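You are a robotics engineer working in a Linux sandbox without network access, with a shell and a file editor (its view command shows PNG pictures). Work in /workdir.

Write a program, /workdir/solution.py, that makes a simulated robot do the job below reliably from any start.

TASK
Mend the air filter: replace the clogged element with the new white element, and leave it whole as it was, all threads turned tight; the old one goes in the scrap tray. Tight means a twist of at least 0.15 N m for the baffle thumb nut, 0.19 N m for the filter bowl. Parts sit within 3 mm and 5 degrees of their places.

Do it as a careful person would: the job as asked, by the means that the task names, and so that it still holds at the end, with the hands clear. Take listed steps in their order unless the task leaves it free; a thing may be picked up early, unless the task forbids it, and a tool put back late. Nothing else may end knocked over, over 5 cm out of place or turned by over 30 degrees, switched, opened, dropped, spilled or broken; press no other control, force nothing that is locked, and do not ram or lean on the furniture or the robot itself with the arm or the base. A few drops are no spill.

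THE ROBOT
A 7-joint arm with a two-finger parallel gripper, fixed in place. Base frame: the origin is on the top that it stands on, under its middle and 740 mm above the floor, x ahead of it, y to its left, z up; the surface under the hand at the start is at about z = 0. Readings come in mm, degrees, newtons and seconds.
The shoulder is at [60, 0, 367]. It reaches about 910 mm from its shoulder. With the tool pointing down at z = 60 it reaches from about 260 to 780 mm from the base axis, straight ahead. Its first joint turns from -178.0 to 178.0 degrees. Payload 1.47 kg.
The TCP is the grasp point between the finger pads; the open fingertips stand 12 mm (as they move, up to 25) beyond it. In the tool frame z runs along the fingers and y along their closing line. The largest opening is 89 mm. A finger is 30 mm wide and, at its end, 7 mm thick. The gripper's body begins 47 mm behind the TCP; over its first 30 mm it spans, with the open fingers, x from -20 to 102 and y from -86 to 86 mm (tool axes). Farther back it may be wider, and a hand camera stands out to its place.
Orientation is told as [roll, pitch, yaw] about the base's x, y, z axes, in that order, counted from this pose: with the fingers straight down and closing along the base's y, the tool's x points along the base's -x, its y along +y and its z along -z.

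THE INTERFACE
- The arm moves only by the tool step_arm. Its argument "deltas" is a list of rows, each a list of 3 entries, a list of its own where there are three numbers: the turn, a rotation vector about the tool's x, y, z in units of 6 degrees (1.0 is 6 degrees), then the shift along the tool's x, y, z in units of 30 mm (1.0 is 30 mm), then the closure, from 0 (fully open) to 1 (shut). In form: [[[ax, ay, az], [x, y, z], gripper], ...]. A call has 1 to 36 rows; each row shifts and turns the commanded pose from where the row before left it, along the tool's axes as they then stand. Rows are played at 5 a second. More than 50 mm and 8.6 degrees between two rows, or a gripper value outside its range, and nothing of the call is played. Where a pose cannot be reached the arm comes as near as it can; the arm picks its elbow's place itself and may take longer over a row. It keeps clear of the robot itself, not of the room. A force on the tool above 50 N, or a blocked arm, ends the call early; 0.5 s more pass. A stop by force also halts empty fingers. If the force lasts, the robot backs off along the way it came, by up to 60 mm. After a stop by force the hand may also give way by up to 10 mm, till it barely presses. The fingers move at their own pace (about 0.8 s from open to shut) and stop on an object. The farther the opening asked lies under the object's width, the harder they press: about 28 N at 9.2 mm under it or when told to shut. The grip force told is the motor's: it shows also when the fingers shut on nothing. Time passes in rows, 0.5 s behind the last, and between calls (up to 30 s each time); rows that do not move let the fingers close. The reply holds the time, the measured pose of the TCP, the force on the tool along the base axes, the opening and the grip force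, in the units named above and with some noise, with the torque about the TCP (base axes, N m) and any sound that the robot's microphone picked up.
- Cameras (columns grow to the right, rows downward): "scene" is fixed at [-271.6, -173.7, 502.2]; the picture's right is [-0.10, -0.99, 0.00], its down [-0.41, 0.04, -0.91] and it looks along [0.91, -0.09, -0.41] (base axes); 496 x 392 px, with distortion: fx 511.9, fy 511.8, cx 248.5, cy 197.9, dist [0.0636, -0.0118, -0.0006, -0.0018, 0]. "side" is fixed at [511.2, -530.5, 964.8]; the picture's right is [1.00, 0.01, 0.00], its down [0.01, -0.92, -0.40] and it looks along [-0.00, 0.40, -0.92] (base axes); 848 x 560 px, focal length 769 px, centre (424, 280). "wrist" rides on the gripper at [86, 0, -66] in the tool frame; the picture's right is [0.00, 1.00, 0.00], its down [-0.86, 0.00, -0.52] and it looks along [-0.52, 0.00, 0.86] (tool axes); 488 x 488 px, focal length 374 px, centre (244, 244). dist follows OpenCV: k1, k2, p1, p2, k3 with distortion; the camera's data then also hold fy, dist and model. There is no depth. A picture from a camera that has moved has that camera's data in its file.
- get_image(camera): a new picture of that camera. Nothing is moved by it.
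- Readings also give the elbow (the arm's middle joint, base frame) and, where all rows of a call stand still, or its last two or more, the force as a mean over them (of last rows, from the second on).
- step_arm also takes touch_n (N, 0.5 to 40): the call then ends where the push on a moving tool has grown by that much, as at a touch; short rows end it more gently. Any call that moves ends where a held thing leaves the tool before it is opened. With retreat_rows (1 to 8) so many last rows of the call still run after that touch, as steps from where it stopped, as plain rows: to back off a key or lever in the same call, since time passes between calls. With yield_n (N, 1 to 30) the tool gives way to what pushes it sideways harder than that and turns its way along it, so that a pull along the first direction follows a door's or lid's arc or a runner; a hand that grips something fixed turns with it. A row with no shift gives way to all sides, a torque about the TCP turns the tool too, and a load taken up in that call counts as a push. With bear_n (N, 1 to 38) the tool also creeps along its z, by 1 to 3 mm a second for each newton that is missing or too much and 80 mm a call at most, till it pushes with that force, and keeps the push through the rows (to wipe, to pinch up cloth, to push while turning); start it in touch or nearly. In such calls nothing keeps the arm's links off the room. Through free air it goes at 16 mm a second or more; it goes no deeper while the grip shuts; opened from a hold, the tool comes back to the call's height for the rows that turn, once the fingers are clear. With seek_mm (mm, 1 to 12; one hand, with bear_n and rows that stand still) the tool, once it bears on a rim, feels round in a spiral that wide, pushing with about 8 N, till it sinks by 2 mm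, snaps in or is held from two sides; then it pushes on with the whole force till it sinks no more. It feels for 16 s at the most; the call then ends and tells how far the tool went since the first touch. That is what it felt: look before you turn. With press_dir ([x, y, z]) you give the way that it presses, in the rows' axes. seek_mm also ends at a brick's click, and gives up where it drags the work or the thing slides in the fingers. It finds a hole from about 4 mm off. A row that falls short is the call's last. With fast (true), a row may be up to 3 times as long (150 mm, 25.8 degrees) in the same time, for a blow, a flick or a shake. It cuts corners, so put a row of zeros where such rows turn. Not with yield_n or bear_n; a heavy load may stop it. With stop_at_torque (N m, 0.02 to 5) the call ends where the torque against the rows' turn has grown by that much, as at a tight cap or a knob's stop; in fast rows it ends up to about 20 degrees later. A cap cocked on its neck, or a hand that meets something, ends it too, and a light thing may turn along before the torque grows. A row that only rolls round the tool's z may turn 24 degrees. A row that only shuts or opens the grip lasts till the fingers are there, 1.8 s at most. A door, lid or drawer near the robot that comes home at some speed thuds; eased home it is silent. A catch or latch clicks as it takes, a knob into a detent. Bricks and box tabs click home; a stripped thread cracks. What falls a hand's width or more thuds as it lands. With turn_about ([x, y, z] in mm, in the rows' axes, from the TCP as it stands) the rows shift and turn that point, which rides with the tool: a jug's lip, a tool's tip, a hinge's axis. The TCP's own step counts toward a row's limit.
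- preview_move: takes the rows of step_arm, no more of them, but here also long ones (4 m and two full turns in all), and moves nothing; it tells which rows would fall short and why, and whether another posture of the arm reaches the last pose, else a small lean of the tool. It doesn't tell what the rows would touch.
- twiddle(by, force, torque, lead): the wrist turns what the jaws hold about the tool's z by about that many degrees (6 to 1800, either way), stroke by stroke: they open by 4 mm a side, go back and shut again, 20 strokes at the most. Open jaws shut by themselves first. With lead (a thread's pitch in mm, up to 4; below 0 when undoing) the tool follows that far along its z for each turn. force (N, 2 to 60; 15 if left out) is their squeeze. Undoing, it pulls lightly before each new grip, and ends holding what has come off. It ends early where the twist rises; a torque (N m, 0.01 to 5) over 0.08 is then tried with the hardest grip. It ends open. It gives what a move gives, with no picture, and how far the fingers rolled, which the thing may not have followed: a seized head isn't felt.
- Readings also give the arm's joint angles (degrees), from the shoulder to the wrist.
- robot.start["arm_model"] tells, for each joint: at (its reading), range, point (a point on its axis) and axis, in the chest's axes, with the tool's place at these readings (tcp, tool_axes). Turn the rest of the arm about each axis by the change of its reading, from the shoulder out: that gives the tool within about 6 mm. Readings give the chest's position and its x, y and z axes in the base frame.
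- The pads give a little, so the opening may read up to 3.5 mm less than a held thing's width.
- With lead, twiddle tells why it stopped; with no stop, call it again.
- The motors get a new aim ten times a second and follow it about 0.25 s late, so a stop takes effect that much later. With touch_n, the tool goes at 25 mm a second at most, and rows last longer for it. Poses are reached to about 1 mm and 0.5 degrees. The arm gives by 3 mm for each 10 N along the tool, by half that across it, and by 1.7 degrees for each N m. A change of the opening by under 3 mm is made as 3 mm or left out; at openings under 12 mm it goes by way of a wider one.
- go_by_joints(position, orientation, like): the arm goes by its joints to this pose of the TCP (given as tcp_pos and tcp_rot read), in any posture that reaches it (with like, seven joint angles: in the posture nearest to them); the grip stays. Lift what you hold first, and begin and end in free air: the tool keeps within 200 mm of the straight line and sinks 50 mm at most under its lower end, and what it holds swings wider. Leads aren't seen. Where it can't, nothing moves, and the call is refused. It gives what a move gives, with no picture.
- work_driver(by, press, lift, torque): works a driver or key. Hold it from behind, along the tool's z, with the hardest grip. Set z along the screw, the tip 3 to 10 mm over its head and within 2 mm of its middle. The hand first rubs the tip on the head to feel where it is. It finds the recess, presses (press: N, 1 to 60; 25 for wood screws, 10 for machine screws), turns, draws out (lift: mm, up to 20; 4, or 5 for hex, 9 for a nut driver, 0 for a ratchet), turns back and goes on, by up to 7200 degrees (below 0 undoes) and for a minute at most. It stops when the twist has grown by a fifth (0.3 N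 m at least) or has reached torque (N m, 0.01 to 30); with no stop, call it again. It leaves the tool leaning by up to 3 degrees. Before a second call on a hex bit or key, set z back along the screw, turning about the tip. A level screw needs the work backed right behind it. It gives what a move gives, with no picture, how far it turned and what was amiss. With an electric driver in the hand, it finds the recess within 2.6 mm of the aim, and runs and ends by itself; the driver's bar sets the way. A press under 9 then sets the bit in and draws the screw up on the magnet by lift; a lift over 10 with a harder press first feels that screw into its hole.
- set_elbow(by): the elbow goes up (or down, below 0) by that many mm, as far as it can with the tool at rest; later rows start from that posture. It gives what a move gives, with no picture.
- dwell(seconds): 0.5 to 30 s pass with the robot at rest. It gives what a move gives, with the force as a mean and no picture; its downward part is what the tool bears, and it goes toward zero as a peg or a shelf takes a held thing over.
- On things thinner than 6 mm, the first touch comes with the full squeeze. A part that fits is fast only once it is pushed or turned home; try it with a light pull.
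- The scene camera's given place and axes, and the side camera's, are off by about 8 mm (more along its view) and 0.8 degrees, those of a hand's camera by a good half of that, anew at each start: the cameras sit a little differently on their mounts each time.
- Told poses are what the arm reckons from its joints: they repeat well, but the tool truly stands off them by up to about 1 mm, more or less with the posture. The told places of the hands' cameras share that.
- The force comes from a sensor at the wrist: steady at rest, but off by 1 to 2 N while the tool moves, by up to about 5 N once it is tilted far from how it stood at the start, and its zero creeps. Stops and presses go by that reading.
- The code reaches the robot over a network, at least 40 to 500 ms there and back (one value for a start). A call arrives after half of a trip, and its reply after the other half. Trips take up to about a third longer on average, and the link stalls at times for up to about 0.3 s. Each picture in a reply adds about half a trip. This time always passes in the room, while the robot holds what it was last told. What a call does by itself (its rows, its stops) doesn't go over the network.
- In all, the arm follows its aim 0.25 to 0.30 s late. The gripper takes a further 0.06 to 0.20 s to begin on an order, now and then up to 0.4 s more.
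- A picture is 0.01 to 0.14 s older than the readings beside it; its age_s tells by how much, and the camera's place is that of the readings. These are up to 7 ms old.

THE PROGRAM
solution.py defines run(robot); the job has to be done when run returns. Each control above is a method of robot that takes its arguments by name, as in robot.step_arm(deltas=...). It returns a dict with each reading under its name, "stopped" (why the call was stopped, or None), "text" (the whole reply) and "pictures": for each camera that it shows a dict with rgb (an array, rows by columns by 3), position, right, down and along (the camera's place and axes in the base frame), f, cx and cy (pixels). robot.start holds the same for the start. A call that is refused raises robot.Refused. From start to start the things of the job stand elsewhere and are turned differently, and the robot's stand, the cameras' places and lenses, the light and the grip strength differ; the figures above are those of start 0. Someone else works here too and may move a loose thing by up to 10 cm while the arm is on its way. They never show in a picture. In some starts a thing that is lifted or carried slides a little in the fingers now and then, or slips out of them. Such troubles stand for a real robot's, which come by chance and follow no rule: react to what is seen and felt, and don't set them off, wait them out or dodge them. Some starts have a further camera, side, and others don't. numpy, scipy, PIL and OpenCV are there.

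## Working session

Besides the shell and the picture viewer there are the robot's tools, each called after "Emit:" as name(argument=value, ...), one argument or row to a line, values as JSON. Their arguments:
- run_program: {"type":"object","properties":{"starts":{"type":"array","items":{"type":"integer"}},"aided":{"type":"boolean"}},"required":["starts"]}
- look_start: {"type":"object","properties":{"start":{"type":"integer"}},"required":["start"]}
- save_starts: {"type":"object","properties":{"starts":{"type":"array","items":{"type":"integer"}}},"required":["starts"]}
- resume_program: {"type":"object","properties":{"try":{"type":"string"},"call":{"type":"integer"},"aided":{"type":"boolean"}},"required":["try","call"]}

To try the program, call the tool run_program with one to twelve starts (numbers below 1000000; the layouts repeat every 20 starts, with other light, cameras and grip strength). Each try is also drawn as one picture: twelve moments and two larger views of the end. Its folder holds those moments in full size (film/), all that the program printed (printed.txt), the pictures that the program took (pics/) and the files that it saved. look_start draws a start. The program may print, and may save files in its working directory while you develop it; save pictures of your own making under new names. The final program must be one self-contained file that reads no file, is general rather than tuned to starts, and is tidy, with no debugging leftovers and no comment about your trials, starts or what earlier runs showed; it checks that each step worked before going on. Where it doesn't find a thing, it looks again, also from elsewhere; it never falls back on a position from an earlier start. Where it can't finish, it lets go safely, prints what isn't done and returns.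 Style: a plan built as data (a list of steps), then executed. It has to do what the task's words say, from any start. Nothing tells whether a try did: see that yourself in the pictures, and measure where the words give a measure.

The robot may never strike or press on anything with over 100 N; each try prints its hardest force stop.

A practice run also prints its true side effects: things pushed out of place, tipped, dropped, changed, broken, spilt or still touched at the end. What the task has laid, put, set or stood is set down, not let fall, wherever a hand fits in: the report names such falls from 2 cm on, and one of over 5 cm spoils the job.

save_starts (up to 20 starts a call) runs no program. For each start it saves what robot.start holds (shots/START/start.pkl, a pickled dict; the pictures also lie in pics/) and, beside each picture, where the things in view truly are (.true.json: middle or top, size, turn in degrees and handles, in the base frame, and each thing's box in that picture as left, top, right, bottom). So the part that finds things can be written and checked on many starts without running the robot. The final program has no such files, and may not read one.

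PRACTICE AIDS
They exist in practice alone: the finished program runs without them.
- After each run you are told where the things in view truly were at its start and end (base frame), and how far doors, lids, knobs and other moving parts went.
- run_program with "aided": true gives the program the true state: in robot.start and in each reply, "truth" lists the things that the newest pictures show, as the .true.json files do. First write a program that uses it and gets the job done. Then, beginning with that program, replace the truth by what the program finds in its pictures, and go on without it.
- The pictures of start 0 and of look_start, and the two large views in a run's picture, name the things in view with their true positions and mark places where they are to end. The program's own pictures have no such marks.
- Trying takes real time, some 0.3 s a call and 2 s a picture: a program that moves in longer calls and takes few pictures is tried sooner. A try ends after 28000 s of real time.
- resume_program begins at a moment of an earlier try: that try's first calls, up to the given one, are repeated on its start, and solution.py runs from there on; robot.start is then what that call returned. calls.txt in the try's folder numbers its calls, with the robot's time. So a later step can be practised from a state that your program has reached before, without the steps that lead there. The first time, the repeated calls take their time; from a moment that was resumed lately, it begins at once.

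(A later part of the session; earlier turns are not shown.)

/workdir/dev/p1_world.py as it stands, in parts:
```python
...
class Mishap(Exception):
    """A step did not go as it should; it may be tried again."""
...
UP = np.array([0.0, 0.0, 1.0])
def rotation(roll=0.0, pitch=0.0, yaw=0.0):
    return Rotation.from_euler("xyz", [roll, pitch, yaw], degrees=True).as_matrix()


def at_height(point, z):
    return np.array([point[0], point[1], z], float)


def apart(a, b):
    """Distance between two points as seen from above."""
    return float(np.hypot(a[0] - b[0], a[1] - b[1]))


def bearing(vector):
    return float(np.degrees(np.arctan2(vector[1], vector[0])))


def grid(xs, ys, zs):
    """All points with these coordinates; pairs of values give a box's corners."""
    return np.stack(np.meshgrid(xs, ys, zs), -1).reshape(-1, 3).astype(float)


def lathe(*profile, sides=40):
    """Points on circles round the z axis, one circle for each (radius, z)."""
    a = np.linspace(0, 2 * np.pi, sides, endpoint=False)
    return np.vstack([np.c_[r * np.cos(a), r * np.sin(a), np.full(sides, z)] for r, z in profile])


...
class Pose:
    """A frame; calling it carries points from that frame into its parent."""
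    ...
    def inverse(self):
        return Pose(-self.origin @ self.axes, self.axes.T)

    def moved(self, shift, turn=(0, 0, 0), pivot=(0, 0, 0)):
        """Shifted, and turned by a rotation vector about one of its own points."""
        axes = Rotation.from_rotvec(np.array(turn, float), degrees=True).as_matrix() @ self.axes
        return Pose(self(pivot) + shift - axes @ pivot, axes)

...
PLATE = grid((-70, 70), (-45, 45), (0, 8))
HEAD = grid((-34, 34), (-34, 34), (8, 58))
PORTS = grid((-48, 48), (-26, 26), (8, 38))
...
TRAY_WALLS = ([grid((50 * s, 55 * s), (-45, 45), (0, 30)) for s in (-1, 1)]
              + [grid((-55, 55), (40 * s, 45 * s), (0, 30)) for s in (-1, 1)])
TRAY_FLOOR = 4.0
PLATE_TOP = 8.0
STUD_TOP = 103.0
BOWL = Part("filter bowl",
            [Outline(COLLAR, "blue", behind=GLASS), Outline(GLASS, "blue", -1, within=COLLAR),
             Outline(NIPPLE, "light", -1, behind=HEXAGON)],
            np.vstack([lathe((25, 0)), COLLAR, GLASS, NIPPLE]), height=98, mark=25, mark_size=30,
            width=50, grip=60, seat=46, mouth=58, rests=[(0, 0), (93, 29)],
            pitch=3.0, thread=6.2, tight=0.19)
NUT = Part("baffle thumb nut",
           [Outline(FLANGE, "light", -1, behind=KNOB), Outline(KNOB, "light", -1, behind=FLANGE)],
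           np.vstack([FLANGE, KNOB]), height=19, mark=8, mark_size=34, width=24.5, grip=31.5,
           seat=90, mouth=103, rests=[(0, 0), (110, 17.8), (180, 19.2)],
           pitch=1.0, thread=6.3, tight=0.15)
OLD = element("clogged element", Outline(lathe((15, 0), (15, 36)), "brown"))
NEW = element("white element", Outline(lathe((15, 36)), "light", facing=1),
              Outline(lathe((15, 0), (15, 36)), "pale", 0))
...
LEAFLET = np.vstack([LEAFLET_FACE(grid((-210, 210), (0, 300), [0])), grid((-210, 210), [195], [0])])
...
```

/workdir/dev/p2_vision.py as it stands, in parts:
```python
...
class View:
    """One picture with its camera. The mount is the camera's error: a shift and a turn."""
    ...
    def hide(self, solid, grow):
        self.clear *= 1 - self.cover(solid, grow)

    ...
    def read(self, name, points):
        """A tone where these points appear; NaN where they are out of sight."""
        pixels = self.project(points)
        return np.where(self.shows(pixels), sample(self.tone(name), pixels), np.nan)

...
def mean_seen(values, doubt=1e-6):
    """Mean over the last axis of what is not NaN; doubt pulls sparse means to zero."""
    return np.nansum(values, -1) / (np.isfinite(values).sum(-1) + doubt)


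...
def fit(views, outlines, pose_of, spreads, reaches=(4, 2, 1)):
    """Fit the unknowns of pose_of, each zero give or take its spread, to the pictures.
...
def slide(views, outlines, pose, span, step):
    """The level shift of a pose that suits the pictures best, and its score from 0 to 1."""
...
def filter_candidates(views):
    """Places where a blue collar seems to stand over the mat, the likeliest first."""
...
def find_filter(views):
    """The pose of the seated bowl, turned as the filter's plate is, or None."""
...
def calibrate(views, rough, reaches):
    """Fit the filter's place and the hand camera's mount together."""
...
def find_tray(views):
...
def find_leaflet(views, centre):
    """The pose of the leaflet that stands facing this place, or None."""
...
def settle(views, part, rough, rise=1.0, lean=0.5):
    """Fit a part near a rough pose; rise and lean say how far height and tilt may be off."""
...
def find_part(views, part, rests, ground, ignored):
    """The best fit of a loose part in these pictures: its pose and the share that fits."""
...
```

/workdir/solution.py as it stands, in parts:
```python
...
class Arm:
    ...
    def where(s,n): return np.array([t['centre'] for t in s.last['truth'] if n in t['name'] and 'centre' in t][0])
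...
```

```bash
cd /workdir; cat > dev/p3_arm.py <<'EOF'


# ---------------------------------------------------------------- the arm

DOWN = np.diag([-1.0, 1.0, -1.0])
SHOULDER = np.array([60.0, 0.0, 367.0])
FULL_OPENING = 88.9
WRIST_SWING = 120.0     # the last joint stays within this of its middle
ROWS_PER_CALL = 36


@dataclass
class Aim:
    """A pose of the tool. Its yaw is not wrapped, so it also tells how the wrist is wound."""
    point: np.ndarray
    yaw: float
    pitch: float = 0.0
    roll: float = 0.0

    @staticmethod
    def at(point, wrist=0.0, pitch=0.0):
        return Aim(np.array(point, float), bearing(point - SHOULDER) + 180 - wrist, pitch)

    @property
    def wrist(self):
        return Aim.at(self.point).yaw - self.yaw

    @property
    def pose(self):
        return Pose(self.point, rotation(self.roll, self.pitch, self.yaw) @ DOWN)

    @property
    def angles(self):
        return np.array([self.yaw, self.pitch, self.roll])

    def with_height(self, z):
        return Aim(at_height(self.point, z), self.yaw, self.pitch)

    def raised(self, by):
        return self.with_height(self.point[2] + by)

    def toward(self, other, share):
        return Aim(self.point + share * (other.point - self.point),
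                   *(self.angles + share * (other.angles - self.angles)))


def fingertip(opening):
    """How far the fingertips stand beyond the TCP; they swing on 55 mm links."""
    return np.sqrt(55.0 ** 2 - (opening / 2 - 9.0) ** 2) - 30.0


def finger_solids(opening):
    """Pads, fingers and knuckles in the tool's frame."""
    tip, gap = fingertip(opening), opening / 2
    return [grid((-half, 0, half), (side * (gap + inner), side * (gap + outer)), (tip - near, tip - far))
            for half, inner, outer, near, far in ((15, 0, 7, 0, 20), (15, 0, 11, 20, 45), (17, 3, 42, 45, 95))
            for side in (-1, 1)]


HAND_BODY = np.vstack([
    grid((-20, 0, 20), (-50, -25, 25, 50), [-47]), grid((68, 86, 104), (-17, 17), (-47, -85)),
    grid((-65, -40), (-20, 20), (-70, -140)), lathe((50, -110), (50, -180), (55, -260), sides=12)])


class Arm:
    """Moves the tool from aim to aim and keeps track of the commanded pose."""

    def __init__(self, robot):
        self.robot = robot
        self.reading = robot.start
        self.aim = self.measured
        self.closure = float(np.clip(1 - self.width / FULL_OPENING, 0, 1))

    @property
    def measured(self):
        point = np.array(self.reading["tcp_pos"], float)
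        roll, pitch, yaw = self.reading["tcp_rot"]
        wound = Aim.at(point, self.reading["joint angles"][6]).yaw
        return Aim(point, yaw + 360 * round((wound - yaw) / 360), pitch, roll)

    @property
    def width(self):
        return self.reading["width"]

    @property
    def twist(self):
        """Torque against a clockwise turn, seen from above."""
        return self.reading["wrist_torque"][2]

    def rows(self, start, goal, speed, turn_speed):
        """Rows along a straight line; speeds are per second."""
        turn = goal.angles - start.angles
        leaning = np.abs(np.r_[start.angles[1:], goal.angles[1:]]).max() > 1e-6
        if leaning or apart(start.point, goal.point) > 1e-6 or abs(goal.point[2] - start.point[2]) > 3:
            turn_speed = min(turn_speed, 41)
        seconds = max(np.linalg.norm(goal.point - start.point) / speed, np.linalg.norm(turn) / turn_speed)
        count = max(1, int(np.ceil(5 * seconds)))
        poses = [start.toward(goal, i / count).pose for i in range(count + 1)]
        steps = [a.inverse() @ b for a, b in zip(poses, poses[1:])]
        return [[(Rotation.from_matrix(step.axes).as_rotvec(degrees=True) / 6).tolist(),
                 (step.origin / 30).tolist(), self.closure] for step in steps]

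    def still_rows(self, count):
        return [[[0, 0, 0], [0, 0, 0], self.closure]] * count

    def play(self, goals, speed, turn_speed=115, **options):
        """Go through the aims; tells why the arm stopped early, if it did."""
        rows = []
        for start, goal in zip([self.aim, *goals], goals):
            rows += self.still_rows(1 if rows else 0) + self.rows(start, goal, speed, turn_speed)
        for i in range(0, len(rows), ROWS_PER_CALL):
            self.reading = self.robot.step_arm(deltas=rows[i:i + ROWS_PER_CALL], **options)
            if self.reading["stopped"]:
                break
        self.aim, actual = goals[-1], self.measured
        if "bear_n" in options or "touch_n" in options and self.reading["stopped"]:
            self.aim = self.aim.with_height(actual.point[2])
        if not self.is_at(self.aim) or self.reading["stopped"] and "touch_n" not in options:
            self.aim = actual
        return self.reading["stopped"]

    def is_at(self, aim):
        actual = self.measured
        return np.linalg.norm(actual.point - aim.point) < 3 and np.abs(actual.angles - aim.angles).max() < 2.5

    def move(self, *goals, speed=200, turn_speed=115):
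        stopped = self.play(goals, speed, turn_speed)
        if stopped or not self.is_at(goals[-1]):
            raise Mishap(f"the arm did not get there ({stopped or 'out of reach'})")

    def feel(self, goal, force, speed=25):
        """Move up or down until the tool meets something; tells whether it did."""
        return bool(self.play([goal], speed, touch_n=force))

    def trim(self):
        """In free air, draw the idea of the commanded pose toward the measured one."""
        self.aim = self.aim.toward(self.measured, 0.3)

    def press(self, force, **options):
        self.reading = self.robot.step_arm(deltas=self.still_rows(6), bear_n=force, **options)
        self.aim = self.measured if options else self.aim.with_height(self.measured.point[2])

    def open_to(self, width):
        self.closure = float(np.clip(1 - width / FULL_OPENING, 0, 1))
        self.reading = self.robot.step_arm(deltas=self.still_rows(1))

    def unfold(self, aim):
        """Go to an aim in free air, ending with the elbow up."""
        posture = [bearing(aim.point - SHOULDER), 0, 0, 105, 0, 75, aim.wrist]
        try:
            self.reading = self.robot.go_by_joints(
                position=aim.point.tolist(), orientation=[0, 0, (aim.yaw + 180) % 360 - 180], like=posture)
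            self.aim = self.measured
        except self.robot.Refused:
            self.move(aim)
EOF
cat > dev/p4_job.py <<'EOF'


# ---------------------------------------------------------------- the job

OVERHEAD = 400.0        # TCP height at which the hand clears everything, with room to spare
SURVEY_HEIGHT = 340.0
GOOD_FIT = 0.6


def clearances(points, solids):
    """For each point, about how far it is outside the nearest of some convex solids."""
    planes = [ConvexHull(solid).equations for solid in solids]
    return np.min([(points @ p[:, :3].T + p[:, 3]).max(-1) for p in planes], axis=0)


def within_reach(point, z):
    """The nearest place at height z to which the tool gets, pointing down."""
    out = at_height(point - SHOULDER, 0)
    farthest = 70 + np.sqrt(632 ** 2 - (z - 97) ** 2)
    distance = np.linalg.norm(out)
    return at_height(SHOULDER + out * np.clip(distance, 225, farthest) / distance, z)


class Job:
    """What is known of the bench, and the steps of the plan."""

    def __init__(self, robot):
        self.robot = robot
        self.arm = Arm(robot)
        self.mount = np.zeros(6)
        self.overview = []
        self.filter = self.tray = self.leaflet = None
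        self.places = {}        # where the parts that are not held were last seen
        self.held = None
        self.in_hand = None     # pose of the held part in the tool's frame
        self.lost_at = None

    # ---- looking

    def look(self, hide_held=True):
        view = View(self.robot.get_image(camera="wrist")["pictures"]["wrist"], self.mount)
        tool = self.arm.measured.pose
        for solid in finger_solids(self.arm.width):
            view.hide(tool(solid), 3 if self.filter else 15)
        if self.held and hide_held:
            view.hide((tool @ self.in_hand)(self.held.body), 8)
        return view

    def look_around(self, point, z):
        """Three pictures from over a point, each facing another way."""
        side = 1 if self.arm.aim.wrist > 0 else -1
        views = []
        for wrist in (side * WRIST_SWING, 0, -side * WRIST_SWING):
            self.travel(Aim.at(within_reach(point, z), wrist))
            views.append(self.look())
        return views

    def on_filter(self, z):
        return Pose(at_height(self.filter.origin, z))

    def is_on_filter(self, pose):
        return apart(pose.origin, self.filter.origin) < 12

    def ground(self, point):
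        """Height of the surface under a point."""
        for pose, half, z in ((self.filter, (70, 45), PLATE_TOP), (self.tray, (50, 40), TRAY_FLOOR)):
            if pose and np.all(np.abs(pose.inverse()(point)[:2]) < half):
                return z
        return 0.0

    def spot(self, views, part):
        """The pose of a part in these pictures, or None."""
        last = self.places.get(part)
        if last:
            rough = last if self.is_on_filter(last) else slide(views, part.outlines, last, 9, 3)[0]
            pose, share = settle(views, part, rough)
            if share > (GOOD_FIT if self.is_on_filter(last) else 0.8):
                return pose
        ignored = [self.filter(HEAD)] + ([self.leaflet(LEAFLET)] if self.leaflet else [])
        fits = [find_part(views, part, part.rests[:1], self.ground, ignored)]
        if fits[0][1] < 0.8:
            fits.append(find_part(views, part, part.rests[1:], self.ground, ignored))
            fits += [settle(views, part, self.on_filter(z), rise=3) for z in {part.seat + part.thread, part.mouth}]
        pose, share = max(fits, key=lambda item: item[1])
        return pose if share > GOOD_FIT else None

    def search(self, part):
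        """Look for a part from high up, in ever more places."""
        centre = self.filter.origin
        stations = [(centre, SURVEY_HEIGHT)] + [(p, SURVEY_HEIGHT) for p in self.filter(lathe((190, 0), sides=4))]
        if self.lost_at is not None:
            stations.insert(0, (self.lost_at, 230.0))
        for point, z in stations:
            pose = self.spot(self.look_around(point, z), part)
            if pose:
                return pose
        raise Mishap(f"the {part.name} is nowhere to be seen")

    def find(self, part):
        """Bring the open hand over a part, and return its pose as seen from there."""
        for _ in range(5):
            if part not in self.places:
                self.arm.open_to(FULL_OPENING)
                self.places[part] = self.search(part)
            expected = self.places[part]
            self.travel(self.hover(part, expected))
            pose = self.spot([self.look()], part)
            self.lost_at = self.places.pop(part).origin
            if pose:
                self.places[part] = pose
                if apart(pose.origin, expected.origin) < 20:
                    return pose
        raise Mishap(f"the {part.name} does not show clearly")

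    def measure_held(self):
        """See how the held part sits in the fingers; it can only slide along the pads."""
        part, view, tool = self.held, self.look(hide_held=False), self.arm.measured.pose
        pivot = (part.grip - 15) * UP

        def slid(x):
            return self.in_hand.moved((x[0], 0, x[1]), (0, x[2], 0), pivot)

        values, share = fit([view], part.outlines, lambda x: tool @ slid(x), [3, 3, 2], (5, 3, 1.5, 1))
        if share > 0.5:
            self.in_hand = slid(values)
        return share > 0.5

    # ---- moving among the things

    def obstacles(self, but=None):
        solids = [self.filter(solid) for solid in (PLATE, HEAD, PORTS, lathe((5, 58), (5, STUD_TOP), sides=6))]
        solids += [pose(part.body[::4]) for part, pose in self.places.items() if part is not but]
        solids += [self.tray(wall) for wall in TRAY_WALLS if self.tray]
        return solids + ([self.leaflet(LEAFLET)] if self.leaflet else [])

    def room(self, aims, opening, but=None):
        """For each aim, the hand's clearance as a share of what is comfortable, up to 1."""
        hand = np.vstack([*finger_solids(opening), HAND_BODY])
        wanted = np.where(hand[:, 2] > -22, 10.0, 30.0)
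        points = np.array([aim.pose(hand) for aim in aims])
        return np.minimum(clearances(points, self.obstacles(but)) / wanted, 1).min(1)

    def roomiest(self, point, part):
        """The upright aim at a point that leaves the hand most room."""
        aims = [Aim.at(point, wrist) for wrist in np.arange(-WRIST_SWING - 20, WRIST_SWING + 21, 10)]
        room = self.room(aims, part.width + 20, but=part)
        return aims[np.argmax(room - np.array([(aim.wrist / 400) ** 2 for aim in aims]))]

    def hover(self, part, pose):
        grasp = self.roomiest(at_height(pose(part.mark * UP), pose.origin[2] + part.grip), part)
        return Aim(within_reach(grasp.point, max(grasp.point[2] + 70, 110)), grasp.yaw)

    def travel(self, goal):
        """Go to an aim over everything that stands between."""
        here = self.arm.aim
        speed = 120 if self.held else 200
        if apart(here.point, goal.point) > 20 or np.abs(here.angles - goal.angles).max() > 15:
            tops = [pose(part.body)[:, 2].max() for part, pose in self.places.items()]
            height = max([STUD_TOP, *tops]) + 14 + (self.held.grip if self.held else fingertip(self.arm.width))
            height = max(height, min(here.point[2], SURVEY_HEIGHT), goal.point[2])
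            while self.filter and height < SURVEY_HEIGHT and self.room(
                    [here.toward(goal, s).with_height(height) for s in np.linspace(0, 1, 15)],
                    self.arm.width).min() < 0.6:
                height += 30
            corners = [Aim(within_reach(aim.point, height), aim.yaw, aim.pitch)
                       for aim in (here, goal) if height - aim.point[2] > 3]
            self.arm.move(*corners, goal, speed=speed)
        else:
            self.arm.move(goal, speed=speed)
        self.check_hold()

    def holding_aim(self, foot, yaw):
        """The aim at which the held part stands upright with its foot at a point."""
        axis = self.in_hand.axes[:, 2]
        aim = Aim(np.zeros(3), yaw, np.degrees(np.arctan2(axis[0], -axis[2])))
        return Aim(foot - aim.pose(self.in_hand.origin), yaw, aim.pitch)

    def foot_height(self):
        return self.arm.measured.pose(self.in_hand.origin)[2]

    # ---- handling

    def grip(self, part, pose):
        """Shut the fingers on a part that has this pose."""
        self.arm.open_to(0)
        if abs(self.arm.width - part.width) > 3.6:
            raise Mishap(f"the fingers shut to {self.arm.width} mm, which is not the {part.name}")
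        self.places.pop(part, None)
        self.held, self.in_hand = part, self.arm.measured.pose.inverse() @ pose
        self.in_hand.origin[1] = 0

    def check_hold(self):
        if self.held and self.arm.width < self.held.width - 6:
            raise Mishap(f"the {self.held.name} slipped out of the fingers")

    def release(self, play=20):
        part, self.held = self.held, None
        self.places[part] = self.arm.measured.pose @ self.in_hand
        self.arm.open_to(part.width + play)

    def straddle(self, part, aim):
        """Lower the open fingers round a part."""
        self.arm.open_to(part.width + 20)
        self.travel(aim.raised(part.height - part.grip + 35))
        if self.arm.feel(aim, 5):
            raise Mishap(f"the fingers met something over the {part.name}")

    def grip_on_filter(self, part, wrist):
        pose = self.on_filter(self.places[part].origin[2])
        self.straddle(part, Aim.at(pose(part.grip * UP), wrist))
        self.grip(part, pose)

    def take(self, part):
        """Get a part upright into the fingers, from wherever it is."""
        if self.held is part:
            return
        pose = self.find(part)
        if pose.tilt > 20:
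            raise Mishap(f"the {part.name} lies on its side")
        if self.is_on_filter(pose):
            self.grip_on_filter(part, 0)
        else:
            self.straddle(part, Aim(pose(part.grip * UP), self.arm.aim.yaw))
            pose, share = settle([self.look()], part, pose)
            if share < 0.5:
                raise Mishap(f"the {part.name} is no longer between the fingers")
            if apart(pose.origin, self.arm.aim.point) > 1.2:
                self.arm.move(Aim(at_height(pose.origin, self.arm.aim.point[2]), self.arm.aim.yaw))
            self.grip(part, pose)
        self.lift()

    def lift(self):
        """Draw the held part straight up until it is free."""
        on_filter = self.is_on_filter(self.arm.aim.pose)
        top = NUT.seat + NUT.height if self.held is BOWL else STUD_TOP
        rise = top + 14 - self.foot_height() if on_filter else 12
        caught = self.arm.feel(self.arm.aim.raised(rise), 15)
        self.check_hold()
        if caught:
            raise Mishap(f"the {self.held.name} does not come free")

    def set_down(self, point):
        """Stand the held part on the surface at a point, and let go of it."""
        part, foot = self.held, at_height(point, self.ground(point))
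        yaw = self.roomiest(foot + part.grip * UP, part).yaw
        self.travel(self.holding_aim(foot + 25 * UP, yaw))
        self.measure_held()
        self.arm.move(self.holding_aim(foot + 10 * UP, yaw), speed=50)
        touched = self.arm.feel(self.arm.aim.raised(-17), 3, speed=10)
        self.check_hold()
        if not touched or self.foot_height() > foot[2] + 7:
            raise Mishap(f"the {part.name} did not come to stand on the surface")
        self.release()
        self.places[part] = Pose(at_height(self.places[part].origin, foot[2]))
        self.arm.move(Aim(self.arm.aim.point + 70 * UP, self.arm.aim.yaw), speed=100)

    def free_spots(self):
        """Places on the bare mat, the roomiest first."""
        steps = np.arange(-300, 301, 15)
        spots = self.filter(grid(steps, steps, [0]))
        spots = spots[[330 < apart(spot, SHOULDER) < 640 for spot in spots]]
        room = clearances(spots + 5 * UP, self.obstacles())
        for part, pose in self.places.items():
            room = np.minimum(room, np.linalg.norm((spots - pose.origin)[:, :2], axis=1) - 60)
        for radius in range(75, 0, -15):
            ring = spots[:, None] + lathe((radius, 0), sides=20)
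            bare = np.any([view.read("is mat", ring) > 0.5 for view in self.overview], 0)
            room = np.where(bare.all(1), room, np.minimum(room, radius))
        merit = np.minimum(room, 85) - 0.08 * np.linalg.norm(spots - self.filter.origin, axis=1)
        return spots[np.argsort(-merit)][:np.sum(room > 30)]

    def wind_back(self, part, wrist):
        """Let go of a part on the filter and take it again with the wrist wound anew."""
        z = max(self.foot_height(), part.seat)
        self.release(12)
        aim = Aim.at(self.on_filter(z + part.grip).origin, wrist)
        self.arm.move(Aim(aim.point, self.arm.aim.yaw), aim)
        self.grip(part, self.on_filter(z))

    # ---- the steps of the plan

    def survey(self):
        """Find the filter, set the hand camera right on it, and find the rest."""
        arm = self.arm
        if arm.width < FULL_OPENING - 3:
            arm.open_to(FULL_OPENING)
        arm.move(Aim(within_reach(arm.aim.point, max(OVERHEAD, arm.aim.point[2])), arm.aim.yaw))
        stations = filter_candidates([View(p) for p in self.robot.start["pictures"].values()])[:2]
        stations += [rotation(yaw=yaw) @ (500, 0, 0) for yaw in (0, -45, 45, -90, 90)]
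        for station in stations:
            arm.unfold(Aim.at(within_reach(station, OVERHEAD), 60))
            self.overview = self.look_around(station, SURVEY_HEIGHT)
            rough = find_filter(self.overview)
            if rough:
                break
        else:
            raise Mishap("the filter is nowhere to be seen")
        arm.move(Aim.at(within_reach(rough.origin, SURVEY_HEIGHT), arm.aim.wrist))
        close = self.look_around(rough.origin, BOWL.seat + BOWL.height + 35)
        seated, mount, share = calibrate(self.overview + close, rough, (8, 4, 2, 1, 1))
        if share < 0.5:
            raise Mishap("the filter does not show clearly")
        self.mount = mount
        self.filter = Pose(at_height(seated.origin, 0), seated.axes)
        self.places = {part: self.on_filter(part.seat) for part in (BOWL, NUT, OLD)}
        self.leaflet = find_leaflet(self.overview + close, seated.origin)
        self.tray = find_tray(self.overview)
        self.places[NEW] = self.spot(self.overview, NEW) or self.search(NEW)

    def unscrew(self, part):
        if self.held is not part:
            if not self.is_on_filter(self.places.get(part) or self.find(part)):
                return
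            self.grip_on_filter(part, WRIST_SWING)
        lead = part.pitch * 2 * WRIST_SWING / 360
        foot = self.foot_height()
        for _ in range(int(part.thread / lead) + 8):
            foot = min(foot + lead, part.seat + part.thread + 1)
            aim = Aim.at(self.on_filter(foot + part.grip).origin, -WRIST_SWING)
            self.arm.move(aim)
            if foot > part.seat + part.thread:
                if not self.arm.feel(aim.raised(9), 7, speed=10):
                    return self.lift()
                self.arm.move(aim)
            self.wind_back(part, WRIST_SWING)
        raise Mishap(f"the {part.name} does not come off its thread")

    def park(self, part):
        self.take(part)
        taken = []
        for spot in self.free_spots():
            if any(apart(spot, other) < 50 for other in taken):
                continue
            self.travel(self.roomiest(spot + part.grip * UP, part).raised(120))
            if mean_seen(self.look().read("is mat", spot + lathe((12, 0), (25, 0), (36, 0)))) > 0.93:
                self.set_down(spot)
                self.find(part)
                return
            taken.append(spot)
        raise Mishap(f"there is no free place for the {part.name}")

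    def locate_tray(self):
        """See the tray from above, going by where it was or else by a search."""
        for station in [self.filter.origin, *self.filter(lathe((190, 0), sides=4))]:
            for _ in range(3):
                if not self.tray:
                    break
                expected = self.tray.origin
                self.travel(self.roomiest(within_reach(expected, TRAY_FLOOR + OLD.grip), OLD).raised(150))
                self.tray = find_tray([self.look()])
                if self.tray and apart(self.tray.origin, expected) < 25:
                    return
            self.tray = find_tray(self.look_around(station, SURVEY_HEIGHT))
        raise Mishap("the scrap tray is nowhere to be seen")

    def scrap(self, part):
        self.take(part)
        self.locate_tray()
        self.set_down(within_reach(self.tray.origin, TRAY_FLOOR))
        if self.ground(self.find(part)(part.mark * UP)) != TRAY_FLOOR:
            raise Mishap(f"the {part.name} is not in the tray")

    def put_on(self, part):
        """Set a part on the filter, down to its seat or to the start of its thread."""
        self.take(part)
        yaw = Aim.at(self.filter.origin, -WRIST_SWING if part.thread else 0).yaw
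        top = NUT.seat + NUT.height if part is BOWL else STUD_TOP
        self.travel(self.holding_aim(self.on_filter(top + 14).origin, yaw))
        self.arm.trim()
        if not self.measure_held():
            self.park(part)
            raise Mishap(f"the {part.name} sat askew in the fingers")
        self.arm.move(self.holding_aim(self.on_filter(top + 5).origin, yaw), speed=50)
        home = part.seat + part.thread
        for _ in range(3):
            lowest = self.arm.aim.raised(home - 4 - self.foot_height())
            touched = self.arm.feel(lowest, 4, speed=20 if part is not NUT else 8)
            self.check_hold()
            if not touched or self.foot_height() < home + 2.5:
                break
            self.arm.press(8, seek_mm=4)
        if abs(self.foot_height() - home) > 2.5:
            raise Mishap(f"the {part.name} does not go down into its place")
        if not part.thread:
            self.release()
            self.confirm_seated(part)

    def screw_tight(self, part):
        arm = self.arm
        if self.held is not part:
            if self.is_on_filter(self.places.get(part) or self.find(part)):
                self.grip_on_filter(part, -WRIST_SWING)
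            else:
                self.put_on(part)
        lead = part.pitch * 2 * WRIST_SWING / 360
        for _ in range(int(part.thread / lead) + 8):
            self.wind_back(part, -WRIST_SWING)
            if arm.play([Aim.at(arm.aim.point - lead * UP, WRIST_SWING)], 20, stop_at_torque=0.1, bear_n=4):
                break
        else:
            raise Mishap(f"the {part.name} does not take its thread")
        # A torque stop lets the wrist spring back, so the last of it goes in plain small turns.
        self.wind_back(part, -40)
        twists = []
        while len(twists) < 20 and sum(twist > 1.55 * part.tight for twist in twists) < 2:
            arm.move(Aim(arm.aim.point, arm.aim.yaw - 4), turn_speed=20)
            twists.append(arm.twist)
        if sorted(twists)[-2] < 1.15 * part.tight:
            raise Mishap(f"the {part.name} took only {max(twists)} N m")
        self.release()
        self.confirm_seated(part)
        print(f"The {part.name} is tight at {max(twists)} N m.")

    def confirm_seated(self, part):
        seated = self.on_filter(part.seat)
        self.arm.move(Aim(seated((part.height + 35) * UP), self.arm.aim.yaw), speed=100)
        pose, share = settle([self.look()], part, seated, rise=5, lean=1)
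        self.places[part] = pose
        if share < 0.5 or np.linalg.norm(pose.origin - seated.origin) > 2.8:
            raise Mishap(f"the {part.name} does not sit in its place")

    def withdraw(self):
        self.arm.open_to(FULL_OPENING)
        self.arm.move(Aim.at(within_reach(self.filter.origin, SURVEY_HEIGHT)))

    # ---- after a mishap

    def regroup(self):
        """Take stock of what is in the fingers, and raise the hand."""
        arm = self.arm
        arm.reading = self.robot.dwell(seconds=1.0)
        if self.held and arm.width < self.held.width - 6:
            self.held, self.lost_at = None, arm.aim.point
        elif self.held and self.is_on_filter(arm.aim.pose) and self.foot_height() < self.held.mouth - 3:
            self.release()
        elif not self.held and arm.closure > 0.95:
            arm.open_to(arm.width + 15)
        if arm.aim.point[2] < 180:
            arm.feel(Aim(within_reach(arm.aim.point, 185), arm.aim.yaw, arm.aim.pitch), 15)

    def give_up(self):
        """Put down whatever is held and get the hand clear."""
        if self.held:
            self.park(self.held)
        self.arm.move(Aim(within_reach(self.arm.aim.point, SURVEY_HEIGHT), self.arm.aim.yaw))


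PLAN = [
    ("find the filter and the parts", Job.survey),
    ("unscrew the filter bowl", Job.unscrew, BOWL),
    ("set the filter bowl aside", Job.park, BOWL),
    ("unscrew the thumb nut", Job.unscrew, NUT),
    ("set the thumb nut aside", Job.park, NUT),
    ("put the clogged element in the scrap tray", Job.scrap, OLD),
    ("put the white element on the stud", Job.put_on, NEW),
    ("put the thumb nut on the stud", Job.put_on, NUT),
    ("screw the thumb nut tight", Job.screw_tight, NUT),
    ("put the filter bowl on", Job.put_on, BOWL),
    ("screw the filter bowl tight", Job.screw_tight, BOWL),
    ("take the hand away", Job.withdraw),
]
TRIES_PER_STEP = 3


def attempt(job, action, *arguments):
    """Carry out one step, trying again after a mishap; tells whether it worked."""
    for number in range(TRIES_PER_STEP):
        try:
            if number:
                job.regroup()
            action(job, *arguments)
            return True
        except (Mishap, job.robot.Refused) as trouble:
            print(f"Trouble: {trouble}.")
    return False


def run(robot):
    job = Job(robot)
    for index, (_, *step) in enumerate(PLAN):
        if not attempt(job, *step):
            attempt(job, Job.regroup)
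            attempt(job, Job.give_up)
            print("Not done: " + "; ".join(title for title, *_ in PLAN[index:]) + ".")
            return
    print("Done: the filter has its new element and is screwed tight.")
EOF
cat > dev/hooks.py <<'EOF'


# ======== development hooks (not in the final program)
import sys as _sys, pickle as _pickle, traceback as _tb, time as _time
_LOG = []; _META = []; _S = {'job': None, 'truth': {}, 'n': 0, 't': 0}
_print = print
def _log(*a): _LOG.append(f"[{_S['n']} {_S['t']:.0f}s] " + ' '.join(str(x) for x in a))
def print(*a): _log('PRINT', *a); _print(f"[{_S['n']}]", *[str(x)[:130] for x in a])
def _r(v, k=1): return [round(float(x), k) for x in v]
def _tr(part):
    t = _S['truth'].get(part.name)
    return t and (t['centre'], t['foot_top_z'][0], t['tilt'])
def _stack(): return '>'.join(f.name for f in _tb.extract_stack() if f.name in vars(Job) or f.name in ('feel', 'press', 'open_to'))
class _Robot:
    def __init__(s, r): s.r = r; s.start = r.start; s.Refused = r.Refused
    def __getattr__(s, name):
        def call(**kw):
            o = getattr(s.r, name)(**kw); _S['n'] += 1; _S['t'] = o.get('time_s', _S['t'])
            _S['truth'].update({t['name']: t for t in o.get('truth') or [] if 'centre' in t})
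            j = _S['job']
            if name == 'get_image':
                _META.append(dict(n=_S['n'], tag=_stack(), tool=(j.arm.measured.pose.origin, j.arm.measured.pose.axes), width=j.arm.width, cam=kw['camera'],
                                  held=j.held and j.held.name, in_hand=j.held and (j.in_hand.origin, j.in_hand.axes), truth=dict(_S['truth']),
                                  pic={k: v for k, v in o['pictures'][kw['camera']].items() if k != 'rgb'}))
                _log('PIC', len(_META) - 1, _stack())
            elif name == 'preview_move':
                _log('preview', o['text'][:200].replace('\n', ' | '))
            else:
                ex = [l[:150] for l in o['text'].split('\n') if not l.startswith(('chest', 'elbow', 'truth', 'joint', 'time_s', 'tcp_', 'contact_', 'wrist_', 'grasp_', 'width', 'mean f'))]
                _log('call', _stack(), o['tcp_pos'], o['tcp_rot'], 'F', o['contact_force'], 'Tz', o['wrist_torque'][2], 'w', o['width'], o['grasp_force'], 'J', _r(o['joint angles'], 0), *ex, _tr(j.held) if j.held else '')
            return o
        return call
def _wrap(owner, name, after):
    f = owner[name] if isinstance(owner, dict) else getattr(owner, name)
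    def g(*a, **k):
        r = f(*a, **k); after(r, *a); return r
    owner.__setitem__(name, g) if isinstance(owner, dict) else setattr(owner, name, g)
def _p(pose, part=None): return pose and (_r(pose.origin), round(pose.tilt, 1), round(bearing(pose.axes[:, 2 if pose.tilt > 20 else 0]))) + ((_r(pose(part.height / 2 * UP)),) if part and pose.tilt > 3 else ())
_wrap(globals(), 'settle', lambda r, v, part, *a: _log('settle', part.name, _p(r[0], part), round(r[1], 2), 'true', _tr(part)))
_wrap(globals(), 'calibrate', lambda r, *a: _log('SEE calib', _p(r[0]), _r(r[1], 2), round(r[2], 2), 'true', _tr(BOWL)))
_wrap(globals(), 'find_leaflet', lambda r, *a: _log('SEE leaflet', _p(r)))
_wrap(globals(), 'find_tray', lambda r, *a: _log('SEE tray', _p(r), 'true', _S['truth'].get('scrap tray', {}).get('centre')))
_wrap(Job, 'spot', lambda r, j, v, part, *a: _log('SEE spot', part.name, _p(r, part), 'true', _tr(part)))
_wrap(Job, 'measure_held', lambda r, j: _log('SEE held', j.held.name, r, _r(j.in_hand.origin), _r(j.in_hand.axes[:, 2], 3), _p(j.arm.measured.pose @ j.in_hand, j.held), 'true', _tr(j.held)))
_wrap(Job, '__init__', lambda r, j, *a: _S.update(job=j))
_run = run
def run(robot):
    t0 = _time.time()
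    try:
        _run(_Robot(robot))
    except Exception:
        _print(_tb.format_exc()[-700:]); _log(_tb.format_exc())
    finally:
        j = _S['job']; un = lambda p: p and (p.origin, p.axes)
        _log('real', _time.time() - t0, 'cpu', _time.process_time())
        open('log.txt', 'w').write('\n'.join(_LOG))
        _pickle.dump(dict(meta=_META, mount=j.mount, filter=un(j.filter), tray=un(j.tray), leaflet=un(j.leaflet)), open('meta.pkl', 'wb'))
EOF
cat > dev/build.sh <<'EOF'
#!/bin/bash
cd /workdir; cat dev/p1_world.py dev/p2_vision.py dev/p3_arm.py dev/p4_job.py > solution.py; cp solution.py dev/sol.py
[ "$1" = dev ] && cat dev/hooks.py >> solution.py
[ -n "$2" ] && cat $2 >> solution.py
python3 -c "import ast;ast.parse(open('solution.py').read())"; wc -l dev/sol.py
EOF
chmod +x dev/build.sh; dev/build.sh dev
cat > dev/t2.py <<'EOF'
import pickle,time
from sol import *
def L(r,mount=np.zeros(6)):
    out=[]
    for p in pickle.load(open(f'/workdir/runs/{r}_start0/shots.pkl','rb')):
        v=View(p,mount); v.tool=Pose(np.array(p['tcp']),rotation(*p['rot'])@DOWN); v.tag=p['tag']
        for s in finger_solids(p['width']): v.hide(v.tool(s),3)
        out.append(v)
    return out
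s5=L('005'); t=time.time()
r=find_filter(s5[:3]); print(r.origin,time.time()-t)
F,m,sh=calibrate(s5[:6],r,(8,4,2,1,1)); print(F.origin,m,sh,time.time()-t)
lf=find_leaflet(s5[:6],F.origin); print(lf and lf.origin,find_tray(s5[:3]).origin,time.time()-t)
s5,s6,s7,s9,s4=[L(r,m) for r in('005','006','007','009','004')]
ign=[Pose(at_height(F.origin,0),F.axes)(HEAD)]
for vs,part in ((s5[:3],NEW),([s6[11]],NEW),([s6[2]],NUT),([s5[8]],BOWL),([s6[7]],OLD),([s4[5]],BOWL)):
    for rests in (part.rests[:1],part.rests[1:]):
        t=time.time(); p,s=find_part(vs,part,rests,lambda p:4 if part is OLD else 0,ign); print(part.name,p and (p.origin.round(1),round(p.tilt)),round(s,2),round(time.time()-t,1))
for v,part in ((s5[7],BOWL),(s6[1],NUT),(s6[6],OLD),(s7[1],NEW),(s7[4],NUT),(s9[1],BOWL)):
    ih=Pose(np.array([0,0,part.grip]),DOWN)
    print(v.tag,fit([v],part.outlines,lambda x:v.tool@ih.moved((x[0],0,x[1]),(0,x[2],0),(part.grip-15)*UP),[3,3,2],(5,3,1.5,1)))
for v,part in ((s5[9],NUT),(s6[3],OLD),(s7[3],NEW),(s9[0],NUT),(s9[2],BOWL)):
    p,s=settle([v],part,Pose(at_height(F.origin,part.seat)),5,1); print(v.tag,p.origin.round(1),round(p.tilt,1),round(s,2))
cv2.imwrite('/workdir/pics/m.png',np.hstack([(v.rgb+60*(1-v.clear[...,None])*[1,0,0])[200:,:,::-1] for v in (s5[3],s5[7],s6[1],s7[1])]))
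EOF
cd dev; python3 t2.py
```

```text
1137 dev/sol.py
[ 495.3943993  -226.41186232   46.        ] 0.3011188507080078
[ 495.30274524 -226.50216536   46.        ] [-1.94090314  0.34625206  0.50361574  0.21728717 -0.15920899  0.02846586] 0.9444003177124702 0.49660325050354004
[ 719.69577812 -157.82500085    0.        ] [383.81321047 -59.72086368   0.        ] 7.961743593215942
white element (array([ 6.186e+02, -1.459e+02, -6.000e-01]), 1) 0.98 0.2
white element (array([ 504.3, -295.3,    4. ]), 90) 0.52 0.7
white element (array([ 5.171e+02, -1.703e+02, -3.000e-01]), 0) 0.36 0.2
white element (array([604.9,   4.1,  15. ]), 90) 0.37 0.4
baffle thumb nut (array([ 559.9, -340.3,   -1.3]), 0) 1.0 0.2
baffle thumb nut (array([ 560.3, -340.6,    1.7]), 179) 0.82 0.4
filter bowl (array([ 420.6, -300. ,    0. ]), 0) 0.94 0.1
filter bowl (array([ 451.4, -307. ,   28.9]), 93) 0.27 0.5
clogged element (array([384.6, -58.4,   1.2]), 1) 0.9 0.1
clogged element (array([365.8, -58. ,  14. ]), 90) 0.41 0.2
filter bowl (array([ 4.211e+02, -2.514e+02,  2.000e-01]), 0) 0.18 0.1
filter bowl (array([ 424.1, -246.7,   30. ]), 93) 0.96 0.5
bowl up (array([ 0.5123358 , -1.59037587, -1.17514729]), np.float64(0.8928571428571429))
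nut up (array([-2.34688729,  4.36625231,  1.7928295 ]), np.float64(0.7272727272727273))
old up (array([-0.01145609,  1.28017982, -1.50198252]), np.float64(0.5462184873949579))
white over (array([ 0.19605989, -0.26975976, -1.35231587]), np.float64(0.6256684491978609))
nut over (array([-0.9293547 ,  2.13447335,  0.3796645 ]), np.float64(0.6923076923076923))
over (array([ 1.30414545, -1.50043945, -1.90703772]), np.float64(0.927710843373494))
nut [ 495.9 -225.4   88.1] 1.3 0.83
old [ 495.9 -228.6   56.5] 0.3 0.78
white on [ 496.3 -226.6   53.9] 0.1 0.79
nut on [ 495.9 -225.3   88.1] 1.0 0.83
done [ 495.4 -226.6   46.3] 0.2 0.96[ WARN:0@12.744] global loadsave.cpp:1063 imwrite_ Unsupported depth image for selected encoder is fallbacked to CV_8U.
```

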